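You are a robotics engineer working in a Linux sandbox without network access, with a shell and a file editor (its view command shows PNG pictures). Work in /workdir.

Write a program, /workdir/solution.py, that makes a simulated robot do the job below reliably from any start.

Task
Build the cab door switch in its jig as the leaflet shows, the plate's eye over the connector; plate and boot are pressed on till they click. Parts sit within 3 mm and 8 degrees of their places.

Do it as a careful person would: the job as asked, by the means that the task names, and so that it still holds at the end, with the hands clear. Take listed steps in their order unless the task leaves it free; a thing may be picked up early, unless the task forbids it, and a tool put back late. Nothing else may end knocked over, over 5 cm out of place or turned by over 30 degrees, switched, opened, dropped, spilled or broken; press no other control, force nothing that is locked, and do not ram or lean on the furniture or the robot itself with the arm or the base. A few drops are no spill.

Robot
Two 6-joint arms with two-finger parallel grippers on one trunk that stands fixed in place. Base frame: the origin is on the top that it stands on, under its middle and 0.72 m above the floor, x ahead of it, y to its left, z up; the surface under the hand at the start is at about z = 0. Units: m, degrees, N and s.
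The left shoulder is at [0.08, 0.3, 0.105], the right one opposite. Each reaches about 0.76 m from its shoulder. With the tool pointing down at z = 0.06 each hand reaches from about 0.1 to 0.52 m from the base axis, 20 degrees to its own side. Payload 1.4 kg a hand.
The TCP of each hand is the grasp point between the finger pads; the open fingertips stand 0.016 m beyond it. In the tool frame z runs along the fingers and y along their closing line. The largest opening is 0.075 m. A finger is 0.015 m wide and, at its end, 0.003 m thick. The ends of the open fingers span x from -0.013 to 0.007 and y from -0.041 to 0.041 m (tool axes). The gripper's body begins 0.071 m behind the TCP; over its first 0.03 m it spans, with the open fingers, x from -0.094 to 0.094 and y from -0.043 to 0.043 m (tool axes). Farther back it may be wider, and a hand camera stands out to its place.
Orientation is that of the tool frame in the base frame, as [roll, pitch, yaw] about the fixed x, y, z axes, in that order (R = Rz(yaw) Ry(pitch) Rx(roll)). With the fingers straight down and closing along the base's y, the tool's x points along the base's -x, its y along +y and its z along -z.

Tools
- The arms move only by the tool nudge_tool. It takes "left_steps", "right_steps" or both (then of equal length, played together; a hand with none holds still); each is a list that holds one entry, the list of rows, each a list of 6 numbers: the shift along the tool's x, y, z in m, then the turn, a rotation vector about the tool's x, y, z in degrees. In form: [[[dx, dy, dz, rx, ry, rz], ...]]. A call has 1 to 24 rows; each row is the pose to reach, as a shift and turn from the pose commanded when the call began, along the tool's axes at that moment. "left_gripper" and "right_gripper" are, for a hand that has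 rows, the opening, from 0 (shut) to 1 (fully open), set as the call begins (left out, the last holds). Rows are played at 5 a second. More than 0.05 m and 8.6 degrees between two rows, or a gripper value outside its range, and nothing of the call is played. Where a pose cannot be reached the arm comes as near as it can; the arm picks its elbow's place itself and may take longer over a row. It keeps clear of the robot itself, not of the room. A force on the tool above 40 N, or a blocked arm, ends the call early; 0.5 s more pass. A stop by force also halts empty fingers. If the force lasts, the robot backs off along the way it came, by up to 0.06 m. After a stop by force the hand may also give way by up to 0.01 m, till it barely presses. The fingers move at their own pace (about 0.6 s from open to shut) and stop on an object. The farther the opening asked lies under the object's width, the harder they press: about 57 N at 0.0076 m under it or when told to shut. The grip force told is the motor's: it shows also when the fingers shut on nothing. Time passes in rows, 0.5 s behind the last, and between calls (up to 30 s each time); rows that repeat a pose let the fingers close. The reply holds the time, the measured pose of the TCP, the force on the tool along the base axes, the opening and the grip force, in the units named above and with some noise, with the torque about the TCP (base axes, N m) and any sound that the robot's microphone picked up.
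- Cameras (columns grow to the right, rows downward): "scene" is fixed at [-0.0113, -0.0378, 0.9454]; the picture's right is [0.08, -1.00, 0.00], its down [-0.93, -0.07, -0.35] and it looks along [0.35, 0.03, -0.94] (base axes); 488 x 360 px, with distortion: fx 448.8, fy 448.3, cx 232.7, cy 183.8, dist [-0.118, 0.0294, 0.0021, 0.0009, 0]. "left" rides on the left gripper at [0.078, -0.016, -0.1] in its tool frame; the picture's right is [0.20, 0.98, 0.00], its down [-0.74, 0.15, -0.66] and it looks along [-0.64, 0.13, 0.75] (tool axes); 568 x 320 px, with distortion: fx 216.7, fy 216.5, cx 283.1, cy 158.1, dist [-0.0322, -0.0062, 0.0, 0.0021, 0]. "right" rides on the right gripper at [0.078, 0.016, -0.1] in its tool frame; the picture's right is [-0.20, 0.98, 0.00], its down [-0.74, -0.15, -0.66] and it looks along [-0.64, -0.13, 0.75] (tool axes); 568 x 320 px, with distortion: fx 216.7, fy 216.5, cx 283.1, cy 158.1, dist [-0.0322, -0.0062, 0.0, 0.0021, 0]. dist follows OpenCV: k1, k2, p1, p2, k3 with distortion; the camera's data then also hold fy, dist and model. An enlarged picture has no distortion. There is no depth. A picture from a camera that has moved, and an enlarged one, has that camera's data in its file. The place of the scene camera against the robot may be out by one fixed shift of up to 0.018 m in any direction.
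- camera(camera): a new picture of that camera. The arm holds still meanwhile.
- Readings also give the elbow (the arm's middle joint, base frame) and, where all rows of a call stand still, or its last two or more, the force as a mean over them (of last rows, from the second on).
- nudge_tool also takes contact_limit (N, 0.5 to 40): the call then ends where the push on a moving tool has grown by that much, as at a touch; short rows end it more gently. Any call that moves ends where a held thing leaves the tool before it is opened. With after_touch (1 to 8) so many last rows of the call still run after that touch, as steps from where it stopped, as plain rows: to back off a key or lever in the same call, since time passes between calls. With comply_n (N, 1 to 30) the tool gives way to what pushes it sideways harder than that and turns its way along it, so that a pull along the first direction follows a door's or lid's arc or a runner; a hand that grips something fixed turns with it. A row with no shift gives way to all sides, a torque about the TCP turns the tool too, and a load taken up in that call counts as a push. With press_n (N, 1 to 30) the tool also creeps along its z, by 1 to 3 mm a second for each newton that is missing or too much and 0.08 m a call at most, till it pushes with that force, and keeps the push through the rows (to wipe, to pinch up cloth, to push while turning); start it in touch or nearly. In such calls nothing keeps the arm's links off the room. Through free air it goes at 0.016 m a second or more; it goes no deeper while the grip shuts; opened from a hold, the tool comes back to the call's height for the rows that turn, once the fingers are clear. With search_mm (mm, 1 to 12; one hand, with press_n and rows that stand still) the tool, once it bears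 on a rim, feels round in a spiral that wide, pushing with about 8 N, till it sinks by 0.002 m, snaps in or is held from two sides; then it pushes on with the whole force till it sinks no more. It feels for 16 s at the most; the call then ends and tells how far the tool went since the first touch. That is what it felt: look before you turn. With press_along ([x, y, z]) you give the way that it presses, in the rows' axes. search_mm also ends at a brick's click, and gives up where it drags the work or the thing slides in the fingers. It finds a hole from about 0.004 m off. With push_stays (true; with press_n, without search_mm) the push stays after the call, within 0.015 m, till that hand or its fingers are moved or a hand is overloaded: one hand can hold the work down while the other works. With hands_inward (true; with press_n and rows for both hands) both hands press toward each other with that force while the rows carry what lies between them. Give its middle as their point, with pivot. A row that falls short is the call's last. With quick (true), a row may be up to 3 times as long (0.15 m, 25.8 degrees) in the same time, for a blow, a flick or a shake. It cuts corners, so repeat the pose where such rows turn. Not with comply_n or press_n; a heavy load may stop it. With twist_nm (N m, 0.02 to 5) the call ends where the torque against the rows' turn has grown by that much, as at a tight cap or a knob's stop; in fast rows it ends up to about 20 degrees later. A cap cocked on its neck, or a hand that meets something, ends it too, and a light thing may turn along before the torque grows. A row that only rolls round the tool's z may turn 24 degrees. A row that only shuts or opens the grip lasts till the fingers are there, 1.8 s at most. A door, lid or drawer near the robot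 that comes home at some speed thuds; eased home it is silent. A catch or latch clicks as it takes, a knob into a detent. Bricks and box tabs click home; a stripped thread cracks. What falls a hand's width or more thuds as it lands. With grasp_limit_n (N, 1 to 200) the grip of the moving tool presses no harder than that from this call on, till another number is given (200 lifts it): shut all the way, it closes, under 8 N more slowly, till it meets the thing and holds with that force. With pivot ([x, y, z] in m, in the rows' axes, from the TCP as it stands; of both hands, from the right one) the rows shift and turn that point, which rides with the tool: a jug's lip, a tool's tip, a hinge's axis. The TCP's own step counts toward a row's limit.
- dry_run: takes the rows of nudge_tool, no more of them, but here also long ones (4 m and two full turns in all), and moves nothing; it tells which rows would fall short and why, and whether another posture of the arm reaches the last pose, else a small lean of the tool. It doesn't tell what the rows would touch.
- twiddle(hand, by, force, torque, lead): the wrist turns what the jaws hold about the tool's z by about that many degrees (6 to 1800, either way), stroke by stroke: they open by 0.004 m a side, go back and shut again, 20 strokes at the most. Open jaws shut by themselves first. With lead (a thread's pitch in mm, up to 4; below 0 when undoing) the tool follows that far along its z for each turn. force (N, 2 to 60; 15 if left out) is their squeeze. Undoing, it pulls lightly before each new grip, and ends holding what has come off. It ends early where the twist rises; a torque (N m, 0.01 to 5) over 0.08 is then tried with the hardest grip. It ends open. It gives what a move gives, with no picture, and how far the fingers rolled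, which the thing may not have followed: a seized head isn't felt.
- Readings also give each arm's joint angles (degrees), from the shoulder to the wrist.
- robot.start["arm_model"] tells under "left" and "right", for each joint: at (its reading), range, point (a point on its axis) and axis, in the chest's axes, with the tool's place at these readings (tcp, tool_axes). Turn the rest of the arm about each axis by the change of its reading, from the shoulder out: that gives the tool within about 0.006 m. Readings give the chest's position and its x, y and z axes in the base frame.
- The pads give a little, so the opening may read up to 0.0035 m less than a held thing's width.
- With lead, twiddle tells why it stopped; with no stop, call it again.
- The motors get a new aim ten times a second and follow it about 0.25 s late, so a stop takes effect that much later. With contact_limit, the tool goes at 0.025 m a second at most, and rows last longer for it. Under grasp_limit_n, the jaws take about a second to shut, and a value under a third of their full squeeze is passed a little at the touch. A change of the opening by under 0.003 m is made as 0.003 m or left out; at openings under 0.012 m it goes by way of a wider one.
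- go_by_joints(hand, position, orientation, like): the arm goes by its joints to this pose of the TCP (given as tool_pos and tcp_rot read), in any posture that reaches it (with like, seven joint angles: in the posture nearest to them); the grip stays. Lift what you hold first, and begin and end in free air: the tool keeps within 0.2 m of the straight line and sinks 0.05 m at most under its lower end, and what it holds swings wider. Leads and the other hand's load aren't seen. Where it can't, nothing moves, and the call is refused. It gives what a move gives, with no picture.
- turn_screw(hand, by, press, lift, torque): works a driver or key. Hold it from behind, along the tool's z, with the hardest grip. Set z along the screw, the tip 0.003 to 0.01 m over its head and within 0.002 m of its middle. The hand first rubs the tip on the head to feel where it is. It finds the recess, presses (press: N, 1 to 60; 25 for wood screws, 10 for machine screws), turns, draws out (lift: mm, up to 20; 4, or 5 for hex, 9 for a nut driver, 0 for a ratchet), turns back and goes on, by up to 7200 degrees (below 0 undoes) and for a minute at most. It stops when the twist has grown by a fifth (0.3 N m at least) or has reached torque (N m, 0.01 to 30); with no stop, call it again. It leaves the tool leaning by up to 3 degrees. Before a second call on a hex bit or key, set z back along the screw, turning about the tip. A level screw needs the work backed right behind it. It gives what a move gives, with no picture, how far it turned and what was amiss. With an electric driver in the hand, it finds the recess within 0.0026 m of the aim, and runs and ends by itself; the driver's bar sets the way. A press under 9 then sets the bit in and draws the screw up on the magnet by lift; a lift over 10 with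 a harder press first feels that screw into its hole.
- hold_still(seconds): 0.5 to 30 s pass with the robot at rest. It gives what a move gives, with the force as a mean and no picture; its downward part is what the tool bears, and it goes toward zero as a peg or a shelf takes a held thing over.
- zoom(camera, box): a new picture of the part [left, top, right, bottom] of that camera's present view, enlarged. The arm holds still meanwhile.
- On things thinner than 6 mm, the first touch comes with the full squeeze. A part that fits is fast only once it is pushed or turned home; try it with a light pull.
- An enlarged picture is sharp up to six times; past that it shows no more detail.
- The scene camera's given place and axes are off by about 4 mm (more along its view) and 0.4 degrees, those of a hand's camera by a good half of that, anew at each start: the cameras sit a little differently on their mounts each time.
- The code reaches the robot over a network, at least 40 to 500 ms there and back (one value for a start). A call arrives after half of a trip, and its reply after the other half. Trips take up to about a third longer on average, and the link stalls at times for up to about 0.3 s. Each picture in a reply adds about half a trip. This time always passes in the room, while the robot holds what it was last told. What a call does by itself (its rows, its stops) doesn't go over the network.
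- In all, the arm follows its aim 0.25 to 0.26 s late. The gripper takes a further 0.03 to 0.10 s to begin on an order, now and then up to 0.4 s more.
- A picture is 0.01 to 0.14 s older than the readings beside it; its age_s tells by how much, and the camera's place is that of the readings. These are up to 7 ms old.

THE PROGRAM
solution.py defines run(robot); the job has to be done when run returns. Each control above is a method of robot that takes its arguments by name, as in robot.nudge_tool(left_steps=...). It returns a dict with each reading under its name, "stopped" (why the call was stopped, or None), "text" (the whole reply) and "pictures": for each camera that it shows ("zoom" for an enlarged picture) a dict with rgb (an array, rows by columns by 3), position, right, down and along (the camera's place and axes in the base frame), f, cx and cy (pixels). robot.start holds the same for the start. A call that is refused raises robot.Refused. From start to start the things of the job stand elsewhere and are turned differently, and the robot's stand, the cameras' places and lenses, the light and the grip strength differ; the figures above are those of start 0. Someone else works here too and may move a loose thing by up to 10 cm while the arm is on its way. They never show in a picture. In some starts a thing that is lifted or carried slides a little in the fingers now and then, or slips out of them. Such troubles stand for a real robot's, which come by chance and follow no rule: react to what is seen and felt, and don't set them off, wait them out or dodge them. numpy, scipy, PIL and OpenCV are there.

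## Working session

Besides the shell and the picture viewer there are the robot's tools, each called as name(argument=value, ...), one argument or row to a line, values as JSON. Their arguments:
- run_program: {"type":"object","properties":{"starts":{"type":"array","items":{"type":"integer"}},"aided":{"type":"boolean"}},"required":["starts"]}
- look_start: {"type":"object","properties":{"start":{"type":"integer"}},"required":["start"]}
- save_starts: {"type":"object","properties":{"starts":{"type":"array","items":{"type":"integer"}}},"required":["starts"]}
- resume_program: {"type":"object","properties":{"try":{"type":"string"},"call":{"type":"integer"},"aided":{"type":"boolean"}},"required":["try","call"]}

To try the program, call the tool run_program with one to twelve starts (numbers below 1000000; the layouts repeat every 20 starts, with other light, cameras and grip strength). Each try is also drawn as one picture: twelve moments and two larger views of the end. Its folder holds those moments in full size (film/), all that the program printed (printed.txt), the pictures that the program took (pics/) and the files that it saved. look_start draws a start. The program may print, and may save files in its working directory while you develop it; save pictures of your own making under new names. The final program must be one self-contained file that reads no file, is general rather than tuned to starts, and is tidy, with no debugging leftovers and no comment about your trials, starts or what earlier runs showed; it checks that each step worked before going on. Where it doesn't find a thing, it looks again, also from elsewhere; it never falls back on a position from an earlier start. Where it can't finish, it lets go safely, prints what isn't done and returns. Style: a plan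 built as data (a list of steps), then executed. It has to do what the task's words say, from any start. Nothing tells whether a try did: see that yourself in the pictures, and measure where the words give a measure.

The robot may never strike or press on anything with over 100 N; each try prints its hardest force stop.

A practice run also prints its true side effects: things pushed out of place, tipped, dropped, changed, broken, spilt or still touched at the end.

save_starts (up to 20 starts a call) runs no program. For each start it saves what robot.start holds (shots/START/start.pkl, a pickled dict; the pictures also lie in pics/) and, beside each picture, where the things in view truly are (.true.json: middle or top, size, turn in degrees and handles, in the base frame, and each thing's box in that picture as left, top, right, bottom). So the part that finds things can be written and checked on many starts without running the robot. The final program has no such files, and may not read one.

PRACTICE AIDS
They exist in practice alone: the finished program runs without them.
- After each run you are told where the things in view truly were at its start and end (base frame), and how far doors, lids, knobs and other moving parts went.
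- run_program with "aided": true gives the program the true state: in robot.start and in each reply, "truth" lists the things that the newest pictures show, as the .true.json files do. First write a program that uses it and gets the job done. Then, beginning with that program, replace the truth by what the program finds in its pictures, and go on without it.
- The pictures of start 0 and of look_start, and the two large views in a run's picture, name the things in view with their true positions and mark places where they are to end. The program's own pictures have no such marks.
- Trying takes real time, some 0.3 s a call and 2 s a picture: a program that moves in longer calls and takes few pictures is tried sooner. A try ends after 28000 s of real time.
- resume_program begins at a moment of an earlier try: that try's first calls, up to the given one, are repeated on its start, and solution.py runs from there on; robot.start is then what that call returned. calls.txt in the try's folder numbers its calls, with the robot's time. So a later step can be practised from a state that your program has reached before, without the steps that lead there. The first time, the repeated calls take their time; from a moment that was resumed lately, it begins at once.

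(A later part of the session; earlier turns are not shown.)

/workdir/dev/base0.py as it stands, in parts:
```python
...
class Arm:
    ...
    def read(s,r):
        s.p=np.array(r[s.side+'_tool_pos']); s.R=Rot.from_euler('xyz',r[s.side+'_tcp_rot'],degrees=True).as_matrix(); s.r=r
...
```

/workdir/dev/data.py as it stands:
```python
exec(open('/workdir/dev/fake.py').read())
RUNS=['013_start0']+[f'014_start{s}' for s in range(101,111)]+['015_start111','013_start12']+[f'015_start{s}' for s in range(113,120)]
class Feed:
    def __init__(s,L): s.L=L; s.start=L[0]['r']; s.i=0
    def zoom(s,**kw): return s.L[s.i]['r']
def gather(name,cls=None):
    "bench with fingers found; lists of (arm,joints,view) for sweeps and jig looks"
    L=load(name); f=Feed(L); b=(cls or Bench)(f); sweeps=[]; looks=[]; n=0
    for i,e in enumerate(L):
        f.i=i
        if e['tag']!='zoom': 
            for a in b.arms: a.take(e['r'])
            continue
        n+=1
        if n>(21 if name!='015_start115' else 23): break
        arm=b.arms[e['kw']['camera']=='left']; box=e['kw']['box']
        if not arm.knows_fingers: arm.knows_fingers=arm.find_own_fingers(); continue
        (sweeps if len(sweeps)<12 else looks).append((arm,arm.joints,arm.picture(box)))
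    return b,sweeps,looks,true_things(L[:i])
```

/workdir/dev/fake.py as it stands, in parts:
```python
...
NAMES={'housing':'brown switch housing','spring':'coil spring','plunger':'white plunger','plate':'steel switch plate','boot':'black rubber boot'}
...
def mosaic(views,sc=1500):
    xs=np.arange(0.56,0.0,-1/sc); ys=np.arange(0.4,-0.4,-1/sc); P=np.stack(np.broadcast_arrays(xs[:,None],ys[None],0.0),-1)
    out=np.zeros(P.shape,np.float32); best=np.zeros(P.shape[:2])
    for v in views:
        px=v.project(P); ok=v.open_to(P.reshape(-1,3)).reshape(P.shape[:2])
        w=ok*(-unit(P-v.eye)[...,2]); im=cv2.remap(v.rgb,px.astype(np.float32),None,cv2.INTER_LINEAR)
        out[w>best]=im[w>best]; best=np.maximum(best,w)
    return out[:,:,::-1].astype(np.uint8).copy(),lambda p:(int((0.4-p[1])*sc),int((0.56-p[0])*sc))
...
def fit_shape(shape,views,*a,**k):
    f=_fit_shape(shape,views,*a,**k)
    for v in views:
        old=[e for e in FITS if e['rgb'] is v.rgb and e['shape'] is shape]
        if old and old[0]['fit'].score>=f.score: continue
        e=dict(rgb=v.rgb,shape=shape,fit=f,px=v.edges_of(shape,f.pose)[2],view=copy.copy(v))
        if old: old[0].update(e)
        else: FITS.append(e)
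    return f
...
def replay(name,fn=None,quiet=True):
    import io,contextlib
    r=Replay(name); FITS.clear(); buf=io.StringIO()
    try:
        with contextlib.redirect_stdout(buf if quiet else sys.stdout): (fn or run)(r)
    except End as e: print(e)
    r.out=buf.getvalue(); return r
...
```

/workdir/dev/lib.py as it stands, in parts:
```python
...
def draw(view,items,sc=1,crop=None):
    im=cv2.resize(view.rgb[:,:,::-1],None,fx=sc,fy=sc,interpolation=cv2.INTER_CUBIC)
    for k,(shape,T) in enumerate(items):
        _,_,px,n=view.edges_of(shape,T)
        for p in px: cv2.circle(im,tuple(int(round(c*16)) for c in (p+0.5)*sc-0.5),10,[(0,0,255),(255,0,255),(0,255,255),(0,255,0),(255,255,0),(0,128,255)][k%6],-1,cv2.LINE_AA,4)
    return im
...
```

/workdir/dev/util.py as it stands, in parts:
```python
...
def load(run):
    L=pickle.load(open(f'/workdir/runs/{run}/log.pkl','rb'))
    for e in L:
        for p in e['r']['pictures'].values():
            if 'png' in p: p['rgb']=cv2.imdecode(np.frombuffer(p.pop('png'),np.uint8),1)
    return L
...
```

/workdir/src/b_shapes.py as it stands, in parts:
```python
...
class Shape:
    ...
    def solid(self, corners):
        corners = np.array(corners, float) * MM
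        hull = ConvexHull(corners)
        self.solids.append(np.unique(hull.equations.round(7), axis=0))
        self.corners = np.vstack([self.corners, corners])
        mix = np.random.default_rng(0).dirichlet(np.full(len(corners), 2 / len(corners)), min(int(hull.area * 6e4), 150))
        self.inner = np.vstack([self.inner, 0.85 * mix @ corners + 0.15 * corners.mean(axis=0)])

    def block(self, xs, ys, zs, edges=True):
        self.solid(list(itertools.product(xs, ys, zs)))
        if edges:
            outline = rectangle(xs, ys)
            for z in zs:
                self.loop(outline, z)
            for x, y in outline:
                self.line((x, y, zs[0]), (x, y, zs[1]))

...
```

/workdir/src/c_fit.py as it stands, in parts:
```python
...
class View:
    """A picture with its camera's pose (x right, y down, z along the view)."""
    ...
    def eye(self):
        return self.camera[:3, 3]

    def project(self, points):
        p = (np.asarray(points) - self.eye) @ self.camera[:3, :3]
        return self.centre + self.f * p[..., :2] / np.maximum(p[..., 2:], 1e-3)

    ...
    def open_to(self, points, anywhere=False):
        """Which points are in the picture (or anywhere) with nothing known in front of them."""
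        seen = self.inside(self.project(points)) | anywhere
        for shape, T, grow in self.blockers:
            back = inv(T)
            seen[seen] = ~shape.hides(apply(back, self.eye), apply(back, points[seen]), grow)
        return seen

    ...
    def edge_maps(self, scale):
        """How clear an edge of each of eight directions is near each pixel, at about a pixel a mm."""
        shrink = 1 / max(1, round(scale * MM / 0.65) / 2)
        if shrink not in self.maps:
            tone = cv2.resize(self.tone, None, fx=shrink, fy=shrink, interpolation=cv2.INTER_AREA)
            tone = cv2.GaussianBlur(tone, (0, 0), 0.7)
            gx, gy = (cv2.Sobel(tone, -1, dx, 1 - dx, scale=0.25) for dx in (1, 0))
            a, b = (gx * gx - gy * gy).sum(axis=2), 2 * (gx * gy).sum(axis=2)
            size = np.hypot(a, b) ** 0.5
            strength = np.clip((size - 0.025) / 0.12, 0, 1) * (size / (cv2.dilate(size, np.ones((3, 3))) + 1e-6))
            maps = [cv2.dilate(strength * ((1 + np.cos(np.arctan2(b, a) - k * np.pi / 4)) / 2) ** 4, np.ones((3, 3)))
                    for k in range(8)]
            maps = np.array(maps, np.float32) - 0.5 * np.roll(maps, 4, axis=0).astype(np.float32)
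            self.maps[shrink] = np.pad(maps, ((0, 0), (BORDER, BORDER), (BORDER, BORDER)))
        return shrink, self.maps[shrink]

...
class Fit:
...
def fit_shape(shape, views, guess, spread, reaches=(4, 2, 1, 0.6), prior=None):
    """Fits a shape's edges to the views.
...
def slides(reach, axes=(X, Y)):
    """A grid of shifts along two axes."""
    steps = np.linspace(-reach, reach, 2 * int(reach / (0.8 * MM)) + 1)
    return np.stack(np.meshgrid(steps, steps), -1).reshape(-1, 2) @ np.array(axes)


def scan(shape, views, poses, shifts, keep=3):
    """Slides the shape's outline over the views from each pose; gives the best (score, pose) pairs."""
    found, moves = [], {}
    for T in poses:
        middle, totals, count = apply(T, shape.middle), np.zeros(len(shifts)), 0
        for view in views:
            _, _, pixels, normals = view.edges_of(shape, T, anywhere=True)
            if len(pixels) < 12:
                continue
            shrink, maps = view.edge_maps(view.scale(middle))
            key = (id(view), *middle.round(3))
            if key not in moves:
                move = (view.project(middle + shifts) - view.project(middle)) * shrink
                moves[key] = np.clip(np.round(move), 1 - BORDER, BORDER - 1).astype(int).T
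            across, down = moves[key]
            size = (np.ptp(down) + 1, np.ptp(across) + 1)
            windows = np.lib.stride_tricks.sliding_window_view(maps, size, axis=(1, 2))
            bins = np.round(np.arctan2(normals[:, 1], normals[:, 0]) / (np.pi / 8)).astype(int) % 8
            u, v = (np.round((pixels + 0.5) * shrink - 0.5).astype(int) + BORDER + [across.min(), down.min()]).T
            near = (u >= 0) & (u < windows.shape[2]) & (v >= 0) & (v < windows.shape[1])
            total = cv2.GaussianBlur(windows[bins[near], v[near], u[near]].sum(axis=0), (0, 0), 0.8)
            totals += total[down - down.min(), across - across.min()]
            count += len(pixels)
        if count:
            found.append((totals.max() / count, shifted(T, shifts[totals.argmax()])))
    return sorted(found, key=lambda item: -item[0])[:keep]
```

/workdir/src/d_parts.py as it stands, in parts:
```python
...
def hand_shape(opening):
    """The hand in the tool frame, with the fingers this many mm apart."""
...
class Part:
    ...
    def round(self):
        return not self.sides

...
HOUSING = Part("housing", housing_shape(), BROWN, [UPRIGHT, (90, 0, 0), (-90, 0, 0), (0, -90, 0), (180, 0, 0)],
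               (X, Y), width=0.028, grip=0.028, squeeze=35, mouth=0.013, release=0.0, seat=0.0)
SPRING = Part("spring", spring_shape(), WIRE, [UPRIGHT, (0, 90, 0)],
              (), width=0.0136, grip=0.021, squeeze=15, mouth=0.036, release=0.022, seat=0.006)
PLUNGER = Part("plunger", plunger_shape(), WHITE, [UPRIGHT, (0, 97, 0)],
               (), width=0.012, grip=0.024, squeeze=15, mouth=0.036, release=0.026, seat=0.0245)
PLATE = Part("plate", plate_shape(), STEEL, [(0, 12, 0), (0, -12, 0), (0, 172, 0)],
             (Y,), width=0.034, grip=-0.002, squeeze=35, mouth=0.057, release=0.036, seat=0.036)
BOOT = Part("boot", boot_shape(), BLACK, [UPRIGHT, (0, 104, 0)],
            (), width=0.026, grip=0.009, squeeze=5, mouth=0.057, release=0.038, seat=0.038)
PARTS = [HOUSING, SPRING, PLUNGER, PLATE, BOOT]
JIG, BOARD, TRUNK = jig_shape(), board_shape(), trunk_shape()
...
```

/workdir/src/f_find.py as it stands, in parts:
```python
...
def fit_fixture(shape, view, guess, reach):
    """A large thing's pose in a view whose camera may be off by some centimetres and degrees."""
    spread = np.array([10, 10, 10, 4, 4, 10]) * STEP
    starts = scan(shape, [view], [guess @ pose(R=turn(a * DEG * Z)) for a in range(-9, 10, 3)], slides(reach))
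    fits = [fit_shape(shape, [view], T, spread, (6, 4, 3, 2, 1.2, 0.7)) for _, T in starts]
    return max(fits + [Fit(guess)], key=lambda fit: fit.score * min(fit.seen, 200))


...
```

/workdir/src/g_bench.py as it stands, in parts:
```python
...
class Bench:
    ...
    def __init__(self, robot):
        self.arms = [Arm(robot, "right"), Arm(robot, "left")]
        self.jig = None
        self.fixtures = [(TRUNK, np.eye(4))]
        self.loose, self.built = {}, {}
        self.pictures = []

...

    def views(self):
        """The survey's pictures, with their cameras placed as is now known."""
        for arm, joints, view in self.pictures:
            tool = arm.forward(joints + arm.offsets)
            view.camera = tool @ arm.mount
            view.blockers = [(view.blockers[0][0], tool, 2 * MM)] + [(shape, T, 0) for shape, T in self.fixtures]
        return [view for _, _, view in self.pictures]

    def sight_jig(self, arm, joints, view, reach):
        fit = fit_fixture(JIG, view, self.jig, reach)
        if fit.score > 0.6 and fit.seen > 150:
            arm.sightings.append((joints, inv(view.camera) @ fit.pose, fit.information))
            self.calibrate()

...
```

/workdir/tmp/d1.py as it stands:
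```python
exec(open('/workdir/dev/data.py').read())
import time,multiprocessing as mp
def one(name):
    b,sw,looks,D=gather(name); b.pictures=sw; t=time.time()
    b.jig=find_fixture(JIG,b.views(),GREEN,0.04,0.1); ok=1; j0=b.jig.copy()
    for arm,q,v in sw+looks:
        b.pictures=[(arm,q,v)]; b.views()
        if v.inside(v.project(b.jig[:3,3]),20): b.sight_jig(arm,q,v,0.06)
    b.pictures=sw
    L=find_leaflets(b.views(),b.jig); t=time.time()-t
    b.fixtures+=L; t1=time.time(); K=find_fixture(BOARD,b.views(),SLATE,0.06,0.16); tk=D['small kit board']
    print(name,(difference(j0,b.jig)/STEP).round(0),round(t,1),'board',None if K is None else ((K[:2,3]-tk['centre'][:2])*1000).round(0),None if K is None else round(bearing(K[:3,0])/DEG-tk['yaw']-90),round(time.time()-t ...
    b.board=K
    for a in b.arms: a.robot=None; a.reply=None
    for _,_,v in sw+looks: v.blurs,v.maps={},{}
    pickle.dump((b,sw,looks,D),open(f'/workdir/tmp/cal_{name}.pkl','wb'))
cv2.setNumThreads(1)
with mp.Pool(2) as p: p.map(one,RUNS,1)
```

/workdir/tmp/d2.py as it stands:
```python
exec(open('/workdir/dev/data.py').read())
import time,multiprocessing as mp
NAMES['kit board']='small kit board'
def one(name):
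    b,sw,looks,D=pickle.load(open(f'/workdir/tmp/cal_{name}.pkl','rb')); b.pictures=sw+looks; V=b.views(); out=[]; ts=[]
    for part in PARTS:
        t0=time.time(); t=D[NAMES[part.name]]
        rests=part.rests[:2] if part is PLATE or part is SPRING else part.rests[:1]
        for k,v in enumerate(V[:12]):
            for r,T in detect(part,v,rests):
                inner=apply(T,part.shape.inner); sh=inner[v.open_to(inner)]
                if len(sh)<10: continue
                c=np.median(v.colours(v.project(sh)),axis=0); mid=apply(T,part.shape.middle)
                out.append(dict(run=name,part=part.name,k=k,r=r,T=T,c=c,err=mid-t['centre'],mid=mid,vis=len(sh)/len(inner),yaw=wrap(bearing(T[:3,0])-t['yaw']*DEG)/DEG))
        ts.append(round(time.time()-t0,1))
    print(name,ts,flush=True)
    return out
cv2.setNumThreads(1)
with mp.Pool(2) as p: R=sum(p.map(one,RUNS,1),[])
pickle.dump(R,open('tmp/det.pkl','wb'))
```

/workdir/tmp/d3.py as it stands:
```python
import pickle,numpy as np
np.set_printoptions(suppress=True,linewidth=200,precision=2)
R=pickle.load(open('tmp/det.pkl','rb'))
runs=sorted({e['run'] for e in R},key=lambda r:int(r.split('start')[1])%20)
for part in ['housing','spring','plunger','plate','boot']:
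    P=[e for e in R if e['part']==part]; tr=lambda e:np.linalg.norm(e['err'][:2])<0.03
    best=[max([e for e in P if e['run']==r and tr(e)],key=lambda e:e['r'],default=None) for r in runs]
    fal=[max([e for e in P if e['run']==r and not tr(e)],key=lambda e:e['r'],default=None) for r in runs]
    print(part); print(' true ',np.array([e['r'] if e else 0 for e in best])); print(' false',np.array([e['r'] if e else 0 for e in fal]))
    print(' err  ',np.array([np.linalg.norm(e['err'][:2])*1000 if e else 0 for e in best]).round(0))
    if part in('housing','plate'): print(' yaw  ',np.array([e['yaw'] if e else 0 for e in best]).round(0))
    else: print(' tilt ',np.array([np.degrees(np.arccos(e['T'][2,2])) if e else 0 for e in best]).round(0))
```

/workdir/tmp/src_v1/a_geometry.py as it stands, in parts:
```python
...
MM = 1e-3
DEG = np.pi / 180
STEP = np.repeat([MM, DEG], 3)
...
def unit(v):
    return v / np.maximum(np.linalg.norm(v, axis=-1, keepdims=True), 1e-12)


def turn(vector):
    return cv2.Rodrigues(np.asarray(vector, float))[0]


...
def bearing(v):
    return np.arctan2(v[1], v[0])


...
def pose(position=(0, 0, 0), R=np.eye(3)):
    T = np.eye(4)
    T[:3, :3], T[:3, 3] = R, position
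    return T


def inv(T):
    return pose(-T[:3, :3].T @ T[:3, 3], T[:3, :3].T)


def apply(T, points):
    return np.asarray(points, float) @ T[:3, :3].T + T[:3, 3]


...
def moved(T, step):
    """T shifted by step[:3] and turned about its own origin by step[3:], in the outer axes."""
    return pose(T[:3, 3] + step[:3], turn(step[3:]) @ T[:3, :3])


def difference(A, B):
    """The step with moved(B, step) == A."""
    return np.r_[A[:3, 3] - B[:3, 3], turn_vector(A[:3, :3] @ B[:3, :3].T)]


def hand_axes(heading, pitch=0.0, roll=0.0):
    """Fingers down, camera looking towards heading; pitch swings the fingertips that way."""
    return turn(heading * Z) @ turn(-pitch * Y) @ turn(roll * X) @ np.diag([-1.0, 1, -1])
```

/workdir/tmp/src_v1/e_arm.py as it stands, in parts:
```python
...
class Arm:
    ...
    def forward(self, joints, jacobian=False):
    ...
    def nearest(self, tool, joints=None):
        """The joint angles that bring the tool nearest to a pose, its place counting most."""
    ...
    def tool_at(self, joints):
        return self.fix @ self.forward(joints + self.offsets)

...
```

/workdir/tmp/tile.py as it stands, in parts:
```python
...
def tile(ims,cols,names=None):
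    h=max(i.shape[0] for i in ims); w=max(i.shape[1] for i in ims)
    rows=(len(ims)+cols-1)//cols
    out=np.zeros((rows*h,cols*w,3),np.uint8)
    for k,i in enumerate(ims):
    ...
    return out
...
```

```bash
cd /workdir && kill -- -$(cat /tmp/bash_jobs.1000/b2e3fac21e93/pid); sleep 2; python3 - <<'E'
p='src/c_fit.py'; s=open(p).read()
s=s.replace('''            maps = np.array(maps, np.float32) - 0.5 * np.roll(maps, 4, axis=0).astype(np.float32)
''','''            maps = (100 * np.array(maps) - 50 * np.roll(maps, 4, axis=0)).astype(np.int8)
''')
s=s.replace("How clear an edge of each of eight directions is near each pixel, at about a pixel a mm.","How clear (in per cent) an edge of each of eight directions is near each pixel, at about a pixel a mm.")
s=s.replace("total = cv2.GaussianBlur(windows[bins[near], v[near], u[near]].sum(axis=0), (0, 0), 0.8)","total = windows[bins[near], v[near], u[near]].sum(axis=0, dtype=np.int32)\n            total = cv2.GaussianBlur(total.astype(np.float32) / 100, (0, 0), 0.8)")
open(p,'w').write(s)
p='src/g_bench.py'; s=open(p).read()
i=s.index('    def views(self)'); j=s.index('    def sight_jig')
s=s[:i]+'''    def views(self):
        """The pictures of the bench, one by one, with their cameras placed as is now known."""
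        for arm, joints, picture in self.pictures:
            tool = arm.tool_at(joints)
            view = View(picture, tool @ arm.mount)
            view.blockers = [(hand_shape(75), tool, 2 * MM)] + [(shape, T, 0) for shape, T in self.walls]
            yield view

'''+s[j:]
s=s.replace("self.fixtures = ","self.walls = ")
open(p,'w').write(s)
s=open('dev/data.py').read()
s=s.replace("append((arm,arm.joints,arm.picture(box)))","append((arm,arm.joints,pic(e)))")
open('dev/data.py','w').write(s)
s=open('dev/fake.py').read()
s=s.replace("    for v in views:\n        old=","    for v in views if KEEP else []:\n        old=").replace("FITS=[]","FITS=[]; KEEP=[]").replace("view=copy.copy(v))",")").replace("FITS.clear();","FITS.clear(); KEEP.append(1);")
open('dev/fake.py','w').write(s)
s=open('tmp/d1.py').read()
s=s.replace("b.pictures=[(arm,q,v)]; b.views()","b.pictures=[(arm,q,v)]; v=next(b.views())").replace("b.fixtures","b.walls").replace("    for _,_,v in sw+looks: v.blurs,v.maps={},{}\n","").replace("round(time.time()-t1,1))","round(time.time()-t1,1),flush=True)")
open('tmp/d1.py','w').write(s)
s=open('tmp/d2.py').read()
s=s.replace("b.pictures=sw+looks; V=b.views();","b.pictures=sw;").replace("enumerate(V[:12])","enumerate(b.views())")
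open('tmp/d2.py','w').write(s)
E
export OMP_NUM_THREADS=1 OPENBLAS_NUM_THREADS=1; time timeout 200 python3 tmp/d1.py
```

```text
013_start0 [-4.  3. -0.  0.  0. -2.] 2.9 board [6. 1.] -1 1.0
014_start101 [  2. -19.  -0.   0.   0.  -2.] 2.6 board [-6.  9.] 2 1.6
014_start102 [-4. -6.  0.  0.  0. -2.] 3.3 board [-0.  2.] 0 0.8
014_start103 [-20.  19.  -0.   0.   0.   4.] 3.2 board [ 31. -28.] -5 1.1
014_start104 [-11.  -3.  -0.   0.   0.  -0.] 1.8 board [ 9. -1.] 0 1.0
014_start105 [-18. -21.  -0.   0.   0.   0.] 3.6 board [ 9. 11.] 2 0.9
014_start106 [ -1. -15.   0.   0.   0.   1.] 1.7 board [-5.  2.] 1 0.6
014_start107 [ 13. -29.   0.   0.   0.   1.] 2.7 board [-20.   6.] -2 1.1
014_start108 [ 6. 14.  0.  0.  0.  6.] 3.1 board [1. 5.] 0 1.4
014_start110 [  8. -10.  -0.   0.   0.  -2.] 2.7 board [-3. -1.] 0 0.6
014_start109 [ -2. -39.   0.   0.   0.  -4.] 3.7 board [-8. 13.] 4 1.6
015_start111 [ 5. -7.  0.  0.  0.  2.] 3.2 board [-6.  2.] 0 1.3
013_start12 [-5. 13.  0.  0.  0.  0.] 3.6 board [ 2. -2.] -1 1.0
015_start113 [ 4. -6.  0.  0.  0.  3.] 2.9 board [-7.  2.] -1 1.1
015_start114 [  5. -12.   0.   0.   0.   1.] 2.9 board [-9. -0.] 0 1.1
015_start115 [  6. -20.  -0.   0.   0.  -2.] 2.3 board [-11.  -3.] -1 0.9
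015_start116 [-6.  2.  0.  0.  0.  3.] 2.5 board [4. 5.] 0 0.8
015_start117 [-14.  13.  -0.   0.   0.  -6.] 2.5 board [21. -2.] -1 0.9
015_start118 [-11.  12.  -0.   0.   0.   2.] 3.9 board [10. -1.] -1 0.9
015_start119 [-18. -27.  -0.   0.   0.  -2.] 2.3 board [16.  4.] 1 0.9
real	0m41.961s
user	1m19.964s
sys	0m1.095s
```

```bash
cd /workdir && export OMP_NUM_THREADS=1 OPENBLAS_NUM_THREADS=1; time timeout 560 python3 tmp/d2.py | tail -5; python3 tmp/d3.py
```

```text
015_start115 [0.6, 2.6, 0.9, 6.8, 0.8]
015_start116 [0.3, 3.0, 1.1, 12.2, 0.6]
015_start117 [0.5, 2.4, 0.9, 8.0, 0.7]
015_start118 [0.6, 2.7, 1.0, 10.8, 1.0]
015_start119 [0.7, 2.7, 1.0, 11.0, 0.8]
housing
 true  [0.72 0.75 0.77 0.76 0.71 0.82 0.7  0.76 0.75 0.85 0.67 0.84 0.81 0.82 0.77 0.75 0.66 0.75 0.83 0.81]
 false [0.   0.   0.   0.4  0.   0.8  0.   0.   0.   0.   0.   0.   0.   0.   0.32 0.   0.   0.8  0.   0.05]
 err   [10. 17.  3. 15.  7. 17.  6. 19. 20. 17.  7.  8.  4.  7. 10. 12. 22. 20.  6. 13.]
 yaw   [  -0. -179.   -0.   -6.   -0.    1.    1.   -2.  179.    4.   -0.   -1.   -0.   -0.    1.   -1.  180.   -1.   -1.    2.]
spring
 true  [0.6  0.68 1.   1.   0.8  0.98 0.72 0.85 1.   0.57 0.71 0.81 0.89 0.96 0.81 0.76 0.95 0.96 0.79 0.9 ]
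 false [0.71 0.56 0.73 0.68 0.58 0.69 0.59 0.59 0.67 0.56 0.68 0.74 0.46 0.56 0.56 0.47 0.58 0.71 0.71 0.79]
 err   [17. 11.  3. 23. 10. 16.  9. 20.  5. 14.  4.  5.  5.  5. 11. 13.  7. 25. 10. 25.]
 tilt  [90. 90.  0.  0.  0.  0. 90.  0.  0.  0.  0.  0.  0.  0.  0.  0.  0.  0.  1.  0.]
plunger
 true  [0.88 0.85 0.86 0.   0.87 0.88 0.88 0.87 0.75 0.79 0.65 0.9  0.82 0.95 0.85 0.91 0.83 0.89 0.85 0.81]
 false [0.35 0.34 0.45 0.84 0.63 0.49 0.41 0.54 0.53 0.41 0.36 0.43 0.58 0.59 0.6  0.39 0.59 0.44 0.43 0.37]
 err   [10.  6.  2.  0.  8. 18.  3. 20.  5. 20.  9.  9.  4.  8. 11. 11.  8. 19.  7. 19.]
 tilt  [0. 1. 0. 0. 1. 0. 0. 0. 0. 1. 1. 0. 0. 1. 0. 1. 1. 0. 0. 1.]
plate
 true  [0.87 0.78 0.73 0.78 0.91 0.78 0.89 0.83 0.71 0.77 0.84 0.81 0.91 0.82 0.71 0.74 0.65 0.88 0.89 0.82]
 false [0.45 0.46 0.42 0.48 0.44 0.41 0.5  0.49 0.47 0.39 0.49 0.4  0.43 0.57 0.38 0.42 0.49 0.38 0.51 0.46]
 err   [10.  7.  2. 26.  6. 15.  7. 24.  3.  6.  8.  7.  3.  7. 10. 10.  7. 20.  8. 11.]
 yaw   [ 0.  2. -0. -5. -0.  3.  1. -2. -0.  4.  1. -1. -1. -1. -0. -0. -0. -1. -1.  1.]
boot
 true  [0.85 0.82 0.85 0.79 0.88 0.85 0.8  0.85 0.81 0.83 0.77 0.86 0.88 0.57 1.   0.93 0.8  0.88 0.92 0.79]
 false [0.32 0.31 0.17 0.8  0.27 0.18 0.43 0.37 0.31 0.43 0.27 0.38 0.36 0.4  0.25 0.29 0.27 0.31 0.35 0.22]
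 err   [ 6.  8.  1. 30.  7. 14.  3. 27.  4. 16.  4.  6.  3.  7. 10. 13. 11. 19.  6. 20.]
 tilt  [1. 0. 1. 1. 1. 1. 1. 0. 1. 0. 0. 1. 1. 1. 1. 1. 0. 1. 1. 1.]
real	2m29.133s
user	4m45.803s
sys	0m3.330s
```

```bash
cd /workdir && cat > tmp/s1.py <<'E'
exec(open('/workdir/dev/data.py').read())
import multiprocessing as mp
R=pickle.load(open('tmp/det.pkl','rb'))
def one(name):
    b,sw,looks,D=pickle.load(open(f'/workdir/tmp/cal_{name}.pkl','rb')); b.pictures=sw+looks; obs=[]
    tk=D['small kit board']; K=pose([*tk['centre'][:2],0],turn((tk['yaw']+90)*DEG*Z))
    for (arm,q,_),v in zip(b.pictures,b.views()):
        k=b.arms.index(arm)
        if b.board is not None and v.open_to(apply(b.board,BOARD.inner)).mean()>0.6:
            f=fit_fixture(BOARD,v,b.board,0.03)
            if f.score>0.65: obs.append((k,q,'pose',inv(v.camera)@f.pose,K,f.information))
        for part in (HOUSING,PLUNGER,PLATE,BOOT):
            t=D[NAMES[part.name]]; c=[e for e in R if e['run']==name and e['part']==part.name and np.linalg.norm(e['err'][:2])<0.04 and e['r']>0.6]
            if not c: continue
            T=max(c,key=lambda e:e['r'])['T']
            if part is HOUSING: T=pose(T[:3,3],turn(t['yaw']*DEG*Z))
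            if v.open_to(apply(T,part.shape.inner)).mean()<0.85: continue
            fs=[fit_shape(part.shape,[v],T0,np.array([8,8,8,3,3,8])*STEP,(4,3,2,1.2,0.7)) for _,T0 in scan(part.shape,[v],[moved(T,np.r_[0,0,0,0,0,a*DEG]) for a in (-4,0,4)],slides(0.025),2)]
            f=max(fs+[Fit(T)],key=lambda f:f.score)
            if f.score>0.65: obs.append((k,q,'ray',apply(inv(v.camera)@f.pose,part.shape.middle),np.array(t['centre']),part.name))
    return name,b,obs
cv2.setNumThreads(1)
with mp.Pool(2) as p: O=p.map(one,RUNS,1)
for n,b,o in O: b.pictures=None
pickle.dump(O,open('tmp/obs.pkl','wb')); print([len(o[2]) for o in O])
a=O[0][1].arms[0]; print(a.axes,a.points,a.zero/DEG,a.home,a.limits/DEG,sep='\n')
E
cat > tmp/s2.py <<'E'
exec(open('/workdir/dev/data.py').read())
O=pickle.load(open('tmp/obs.pkl','rb'))
def frames(a,q):
    T=np.eye(4); ax=[];pt=[]
    for axis,point,sw in zip(a.axes,a.points,q-a.zero):
        ax.append(T[:3,:3]@axis); pt.append(apply(T,point)); R=turn(axis*sw); T=T@pose(point-R@point,R)
    return np.array(ax),np.array(pt),T@a.home
def basis(a,q):
    ax,pt,T=frames(a,q); lever=lambda j,c: ax[j]@np.cross(c-pt[j],-Z)
    hand=apply(T,[-0.03,0,-0.1]); B=[]
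    for j,c in ((1,pt[2]),(1,pt[3]),(1,hand),(2,pt[3]),(2,hand),(3,hand),(4,hand),(5,hand)): B.append(np.eye(6)[j]*lever(j,c))
    return np.array(B).T
NB=8
def solve(use,per=False):
    # linearised joint solve, iterated
    X={n:np.r_[b.arms[0].offsets,b.arms[1].offsets,b.jig[:2,3],bearing(b.jig[:3,0]),np.zeros(6)] for n,b,o in O}; c=np.zeros(NB)
    def res(n,b,obs,x,c,raw=False):
        out=[];rays=[]
        jig=pose([*x[12:14],0],turn(x[14]*Z))
        items=obs+[(k,q,'pose',P,jig,I) for k,a in enumerate(b.arms) for q,P,I in a.sightings]
        for k,q,kind,P,G,I in items:
            a=b.arms[k]; key=(n,k,q.tobytes())
            if key not in BC: BC[key]=basis(a,q)
            cam=a.forward(q+x[6*k:6*k+6]+BC[key]@c)@a.mount@pose(R=turn(x[15+3*k:18+3*k]))
            if kind=='pose':
                W=np.linalg.cholesky(np.linalg.inv(np.diag((np.repeat([0.7,0.3],3)*STEP)**2)+np.linalg.inv(I))).T
                out.append(W@difference(cam@P,G))
            else:
                g=apply(inv(cam),G); e=np.cross(unit(P),g)/MM; out.append(e/0.8); rays.append(np.linalg.norm(e))
        return rays if raw else np.concatenate(out+[x[:12]/(2.5*DEG),x[15:]/(0.3*DEG)])
    for it in range(4):
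        H=np.eye(NB)/0.5**2; g=-c/0.5**2; keep={}; tot=0;N=0
        for n,b,obs in O:
            x=X[n]; r=res(n,b,obs,x,c); w=1/np.sqrt(1+(r/2)**2)**0.5
            A=np.array([(res(n,b,obs,x+1e-5*e,c)-r)/1e-5 for e in np.eye(len(x))]).T*w[:,None]
            Bm=np.array([(res(n,b,obs,x,c+1e-5*e)-r)/1e-5 for e in np.eye(NB)]).T*w[:,None]*use
            r=r*w; Ai=np.linalg.inv(A.T@A); H+=Bm.T@Bm-Bm.T@A@Ai@A.T@Bm; g+=-(Bm.T@r-Bm.T@A@Ai@A.T@r); keep[n]=(Ai,A,Bm,r); tot+=r@r; N+=len(r)
        dc=np.linalg.solve(H,g); c=c+dc
        for n,(Ai,A,Bm,r) in keep.items(): X[n]=X[n]-Ai@A.T@(r+Bm@dc)
    rays=np.concatenate([res(n,b,obs,X[n],c,True) for n,b,obs in O])
    print('chi',np.sqrt(tot/N).round(2),'rays mm',np.percentile(rays,[50,90,100]).round(1),'c deg/m',(c/DEG).round(1),'sd',(np.sqrt(np.diag(np.linalg.inv(H)))/DEG).round(1))
    A=np.array([X[n] for n,_,_ in O]); print(' mean off',(A[:,:12].mean(0)/DEG).round(1),'\n sd',(A[:,:12].std(0)/DEG).round(1),'mount',(A[:,15:].mean(0)/DEG).round(2),(A[:,15:].std(0)/DEG).round(2))
    print(' jig abs err',np.array([np.linalg.norm(X[n][12:14]-b.jig[:2,3])/MM for n,b,_ in O]).round(0))
BC={}
solve(np.zeros(NB)); solve(np.ones(NB))
E
export OMP_NUM_THREADS=1 OPENBLAS_NUM_THREADS=1; time python3 tmp/s1.py; time python3 tmp/s2.py
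```

```text
[16, 8, 10, 17, 12, 21, 10, 9, 7, 18, 7, 16, 19, 8, 15, 20, 16, 16, 16, 14]
[[ 0.          0.          1.        ]
 [-0.00759978  0.99997112  0.        ]
 [-0.00759978  0.99997112  0.        ]
 [-0.00759978  0.99997112  0.        ]
 [-0.99949668 -0.00759997  0.0307999 ]
 [-0.03080005  0.00690001 -0.99950175]]
[[ 0.0598 -0.3     0.0641]
 [ 0.0798 -0.2998  0.105 ]
 [ 0.1967 -0.2989  0.3417]
 [ 0.4483 -0.297   0.3598]
 [ 0.4855 -0.2968  0.2846]
 [ 0.4449 -0.2968  0.2506]]
[ 0.43 26.28 73.37 82.11 89.59  0.46]
[[-0.99952533  0.00075614 -0.03079832  0.3969    ]
 [ 0.00054354  0.99997597  0.00691061 -0.2959    ]
 [ 0.03080281  0.00689059 -0.99950173  0.121     ]
 [ 0.          0.          0.          1.        ]]
[[-148.  -88.    2.  -88.    2. -118.]
 [ 173.  118.  175.   88.  178.  118.]]
chi 0.89 rays mm [0.9 2.  7.3] c deg/m [0. 0. 0. 0. 0. 0. 0. 0.] sd [28.6 28.6 28.6 28.6 28.6 28.6 28.6 28.6]
 mean off [ 0.1  0.1  0.1  0.3  0.5  0.6 -0.   0.6 -0.8  0.9  0.6  0.9] 
 sd [1.6 1.2 1.3 2.6 1.  2.6 1.3 1.1 1.2 2.  1.4 3. ] mount [-0.1   0.01  0.01 -0.05  0.01  0.11] [0.31 0.19 0.12 0.23 0.12 0.2 ]
 jig abs err [ 8.  5.  2. 30.  7. 16.  5. 22.  2. 13.  5.  7.  3.  8. 10. 12.  6. 19.  8. 16.]
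chi 0.85 rays mm [0.8 2.  6.9] c deg/m [  7.2  -9.2   6.1  12.1 -13.6   6.4   8.2   9.6] sd [ 1.6  6.1  6.3  9.   9.1  7.2  2.6 26.8]
 mean off [ 0.1 -0.   0.9 -0.1  0.5  0.5  0.   0.6  0.   0.6  0.7  0.9] 
 sd [1.6 1.2 1.3 2.6 1.  2.6 1.3 1.2 1.3 2.1 1.4 3. ] mount [ 0.02 -0.02  0.02  0.07  0.04  0.03] [0.29 0.21 0.1  0.22 0.13 0.16]
 jig abs err [ 8.  5.  2. 30.  7. 16.  5. 21.  2. 13.  5.  6.  3.  7. 10. 12.  6. 19.  8. 17.]
real	0m7.327s
user	0m12.818s
sys	0m0.710s

real	0m19.470s
user	0m19.294s
sys	0m0.059s
```

```bash
cd /workdir && cat > tmp/s3.py <<'E'
exec(open('/workdir/dev/data.py').read())
O=pickle.load(open('tmp/obs.pkl','rb'))
PRI=np.tile([1.6,1.3,1.3,2.5,1.3,2.8],2)*DEG
def cal(b,obs,mode,pri=PRI):
    names=sorted({o[5] for o in obs if o[2]=='ray' and o[5]!='plate'})
    K=[o[4] for o in obs if o[2]=='pose']; K=K[0] if K else np.eye(4)
    G={o[5]:o[4] for o in obs if o[2]=='ray'}
    def res(x):
        out=[]; jig=pose([*x[12:14],0],turn(x[14]*Z)); board=pose([*x[21:23],0],turn(x[23]*Z))
        for k,q,kind,P,g,I in obs+[(k,q,'jig',P,jig,I) for k,a in enumerate(b.arms) for q,P,I in a.sightings]:
            a=b.arms[k]; cam=a.forward(q+x[6*k:6*k+6])@a.mount@pose(R=turn(x[15+3*k:18+3*k]*MOUNT))
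            if kind=='ray':
                if mode<2 or I=='plate': continue
                i=24+2*names.index(I); g=g if mode==3 else np.r_[x[i:i+2],g[2]]
                out.append(np.cross(unit(P),apply(inv(cam),g))/MM/1.0)
            elif kind=='jig' or mode>=1:
                W=np.linalg.cholesky(np.linalg.inv(np.diag((np.repeat([0.7,0.3],3)*STEP)**2)+np.linalg.inv(I))).T
                out.append(W@difference(cam@P,g if kind=='jig' or mode==3 else board))
        return np.concatenate(out+[x[:12]/pri,x[15:21]/(0.25*DEG),(x[21:]-x0[21:])*0.1])
    x0=np.r_[b.arms[0].offsets,b.arms[1].offsets,b.jig[:2,3],bearing(b.jig[:3,0]),np.zeros(6),K[:2,3],bearing(K[:3,0]),np.ravel([G[n][:2] for n in names])]
    return least_squares(res,x0,loss='soft_l1',f_scale=2,x_scale=0.01,max_nfev=12).x
MOUNT=1
ref={n:cal(b,o,3) for n,b,o in O}
for mode,pri,MOUNT in ((0,2.5*DEG,0),(0,PRI,0),(0,PRI,1),(1,PRI,1),(2,PRI,1),(2,PRI,0)):
    E=[]
    for n,b,o in O:
        x=cal(b,o,mode,pri)
        for k,a in enumerate(b.arms):
            for p in ((0.42,0.1),(0.15,0.1),(0.25,0.25),(0.3,-0.05)):
                q=a.nearest(pose([p[0],p[1]*a.sign,0.02],hand_axes(bearing(np.array([p[0],p[1]*a.sign,0])-a.base))))
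                d=difference(a.forward(q+x[6*k:6*k+6]),a.forward(q+ref[n][6*k:6*k+6]))/STEP
                E.append([np.hypot(d[0],d[1]),abs(d[2]),np.hypot(d[3],d[4])])
    print(mode,MOUNT,np.percentile(E,[50,90,100],axis=0).T.round(1).tolist())
E
export OMP_NUM_THREADS=1 OPENBLAS_NUM_THREADS=1; time python3 tmp/s3.py
```

```text
0 0 [[7.5, 18.9, 38.8], [1.1, 3.5, 7.7], [0.4, 1.0, 3.6]]
0 0 [[6.9, 18.5, 35.4], [1.2, 3.2, 7.3], [0.4, 1.0, 3.7]]
0 1 [[7.4, 19.8, 36.5], [1.1, 3.1, 7.5], [0.3, 1.0, 3.8]]
1 1 [[7.6, 20.1, 35.9], [1.0, 3.2, 7.9], [0.3, 0.9, 3.5]]
2 1 [[7.3, 18.3, 33.3], [0.9, 3.2, 6.4], [0.3, 0.9, 3.2]]
2 0 [[7.4, 17.8, 33.0], [1.0, 3.0, 6.7], [0.3, 0.9, 3.0]]
real	1m45.646s
user	1m44.675s
sys	0m0.067s
```

```bash
cd /workdir && cat > tmp/v6.py <<'E'
exec(open('/workdir/dev/data.py').read())
R=pickle.load(open('tmp/det.pkl','rb')); ims=[];names=[]
def show(e,part):
    b,sw,looks,D=pickle.load(open(f'/workdir/tmp/cal_{e["run"]}.pkl','rb')); b.pictures=[sw[e['k']]]; v=next(b.views())
    c=(v.project(e['mid'])*2.5).astype(int); im=np.pad(draw(v,[(part.shape,e['T'])],2.5),((100,100),(100,100),(0,0)))
    ims.append(im[c[1]+10:c[1]+190,c[0]+10:c[0]+190].copy()); names.append(f"{e['run'][-3:]} {e['r']:.2f} d{e['c'][3]:.2f}")
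for part,n in ((SPRING,16),(PLUNGER,8)):
    F=sorted([e for e in R if e['part']==part.name and np.linalg.norm(e['err'][:2])>0.04],key=lambda e:-e['r'])[:n]
    for e in F: show(e,part)
B=[max([e for e in R if e['part']=='spring' and e['run']==r and np.linalg.norm(e['err'][:2])<0.04],key=lambda e:e['r']) for r in RUNS]
for e in sorted(B,key=lambda e:e['r'])[:8]: show(e,SPRING)
cv2.imwrite('tmp/a.png',tile(ims,8,names))
E
python3 tmp/v6.py
```

```text
(no output)
```

View /workdir/tmp/a.png

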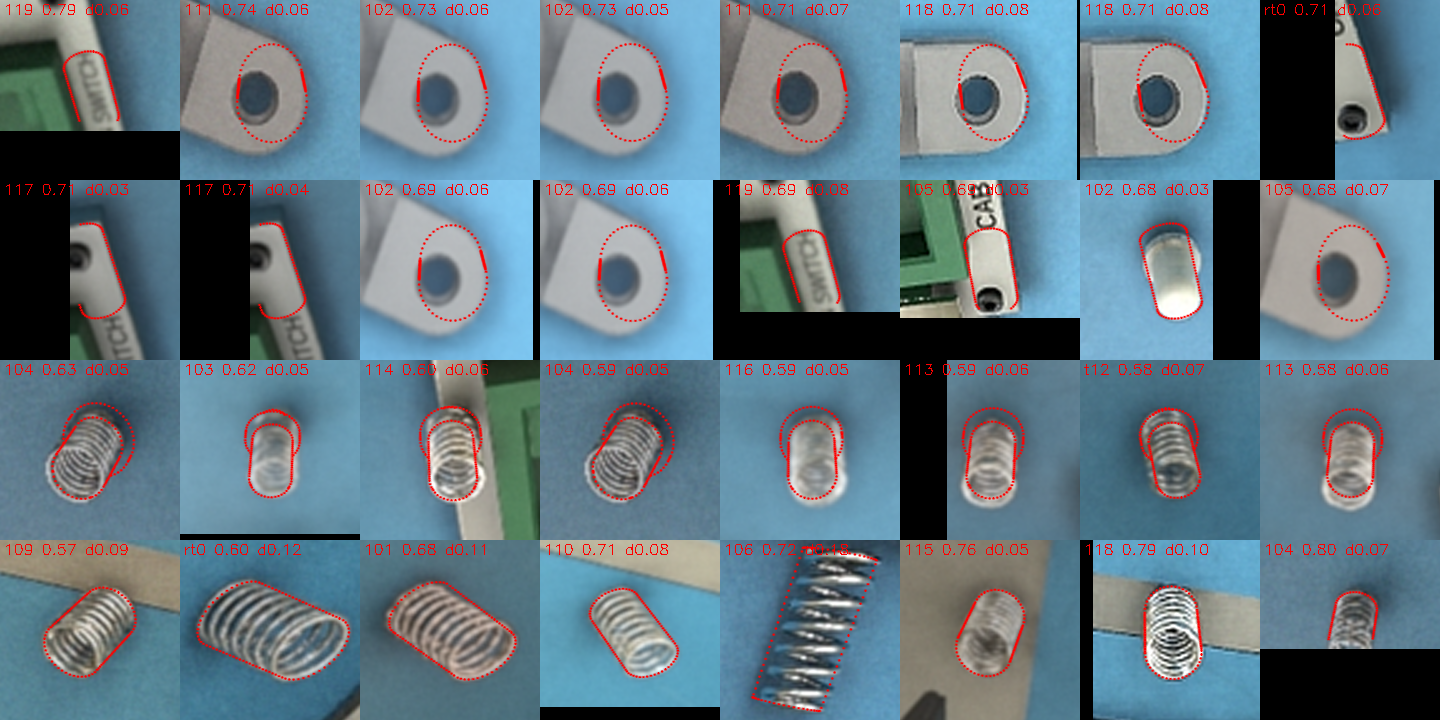

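```bash
cd /workdir && python3 - <<'E'
p='src/b_shapes.py'; s=open(p).read()
i=s.index('        mix = np.random'); j=s.index('    def block(')
s=s[:i]+'''        spots = np.random.default_rng(0).uniform(hull.min_bound, hull.max_bound, (min(int(hull.area * 1e5), 200), 3))
        self.inner = np.vstack([self.inner, spots[(spots @ hull.equations[:, :3].T + hull.equations[:, 3]).max(axis=1) < -0.5 * MM]])

'''+s[j:]
open(p,'w').write(s)
E
cat > tmp/v7.py <<'E'
exec(open('/workdir/dev/data.py').read())
print([len(p.shape.inner) for p in PARTS])
R=pickle.load(open('tmp/det.pkl','rb')); T=[];F=[]
for run in RUNS:
    b,sw,looks,D=pickle.load(open(f'/workdir/tmp/cal_{run}.pkl','rb')); b.pictures=sw
    E=[e for e in R if e['part']=='spring' and e['run']==run and e['r']>0.45]; t=[]
    for k,v in enumerate(b.views()):
        g=v.tone[:,:,0]; G=lambda s,im=g:cv2.GaussianBlur(im,(0,0),s)
        w=np.abs(G(0.6)-G(1.4)); W=G(1.5,w)
        disc=cv2.getStructuringElement(cv2.MORPH_ELLIPSE,(7,7)); t6=G(0.6)
        H=G(1.5,t6-cv2.morphologyEx(t6,cv2.MORPH_OPEN,disc))
        for e in E:
            if e['k']!=k: continue
            P=apply(e['T'],SPRING.shape.inner); px=v.project(P[v.open_to(P)]).round().astype(int)
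            if len(px)<10: continue
            f=[e['r']]+[np.percentile(M[px[:,1],px[:,0]],q) for M in (W,H) for q in (10,25)]
            (t if np.linalg.norm(e['err'][:2])<0.04 else F).append(f)
    T.append(max(t,key=lambda f:f[0]*min(f[3]/0.05,1)))
T=np.array(T);F=np.array(F)
print(T.T.round(3)); print(len(F)); print(np.percentile(F,[50,90,97,100],axis=0).T.round(3)); print(F[np.argsort(-F[:,3])[:10]].round(3))
E
python3 tmp/v7.py
```

```text
[323, 76, 82, 129, 160]
[[0.604 0.681 1.    1.    0.803 0.978 0.722 0.846 1.    0.571 0.714 0.813 0.835 0.956 0.703 0.758 0.901 0.956 0.791 0.901]
 [0.068 0.06  0.088 0.024 0.058 0.065 0.065 0.051 0.044 0.044 0.045 0.114 0.055 0.023 0.053 0.022 0.016 0.11  0.084 0.051]
 [0.079 0.074 0.096 0.028 0.062 0.09  0.094 0.064 0.048 0.059 0.057 0.141 0.063 0.03  0.058 0.028 0.02  0.13  0.111 0.063]
 [0.145 0.14  0.155 0.024 0.076 0.112 0.081 0.065 0.065 0.058 0.069 0.253 0.067 0.038 0.057 0.016 0.017 0.222 0.165 0.104]
 [0.18  0.158 0.194 0.034 0.117 0.15  0.142 0.099 0.096 0.08  0.102 0.281 0.103 0.053 0.082 0.028 0.027 0.26  0.202 0.124]]
140
[[0.56  0.682 0.714 0.795]
 [0.008 0.047 0.062 0.097]
 [0.014 0.061 0.074 0.136]
 [0.004 0.072 0.134 0.275]
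 [0.008 0.116 0.161 0.324]]
[[0.473 0.097 0.136 0.275 0.31 ]
 [0.67  0.079 0.125 0.263 0.324]
 [0.67  0.094 0.115 0.245 0.297]
 [0.484 0.066 0.077 0.144 0.191]
 [0.615 0.06  0.071 0.137 0.163]
 [0.527 0.048 0.06  0.116 0.139]
 [0.505 0.05  0.063 0.113 0.124]
 [0.67  0.047 0.062 0.107 0.139]
 [0.626 0.062 0.072 0.101 0.151]
 [0.593 0.047 0.059 0.1   0.131]]
```

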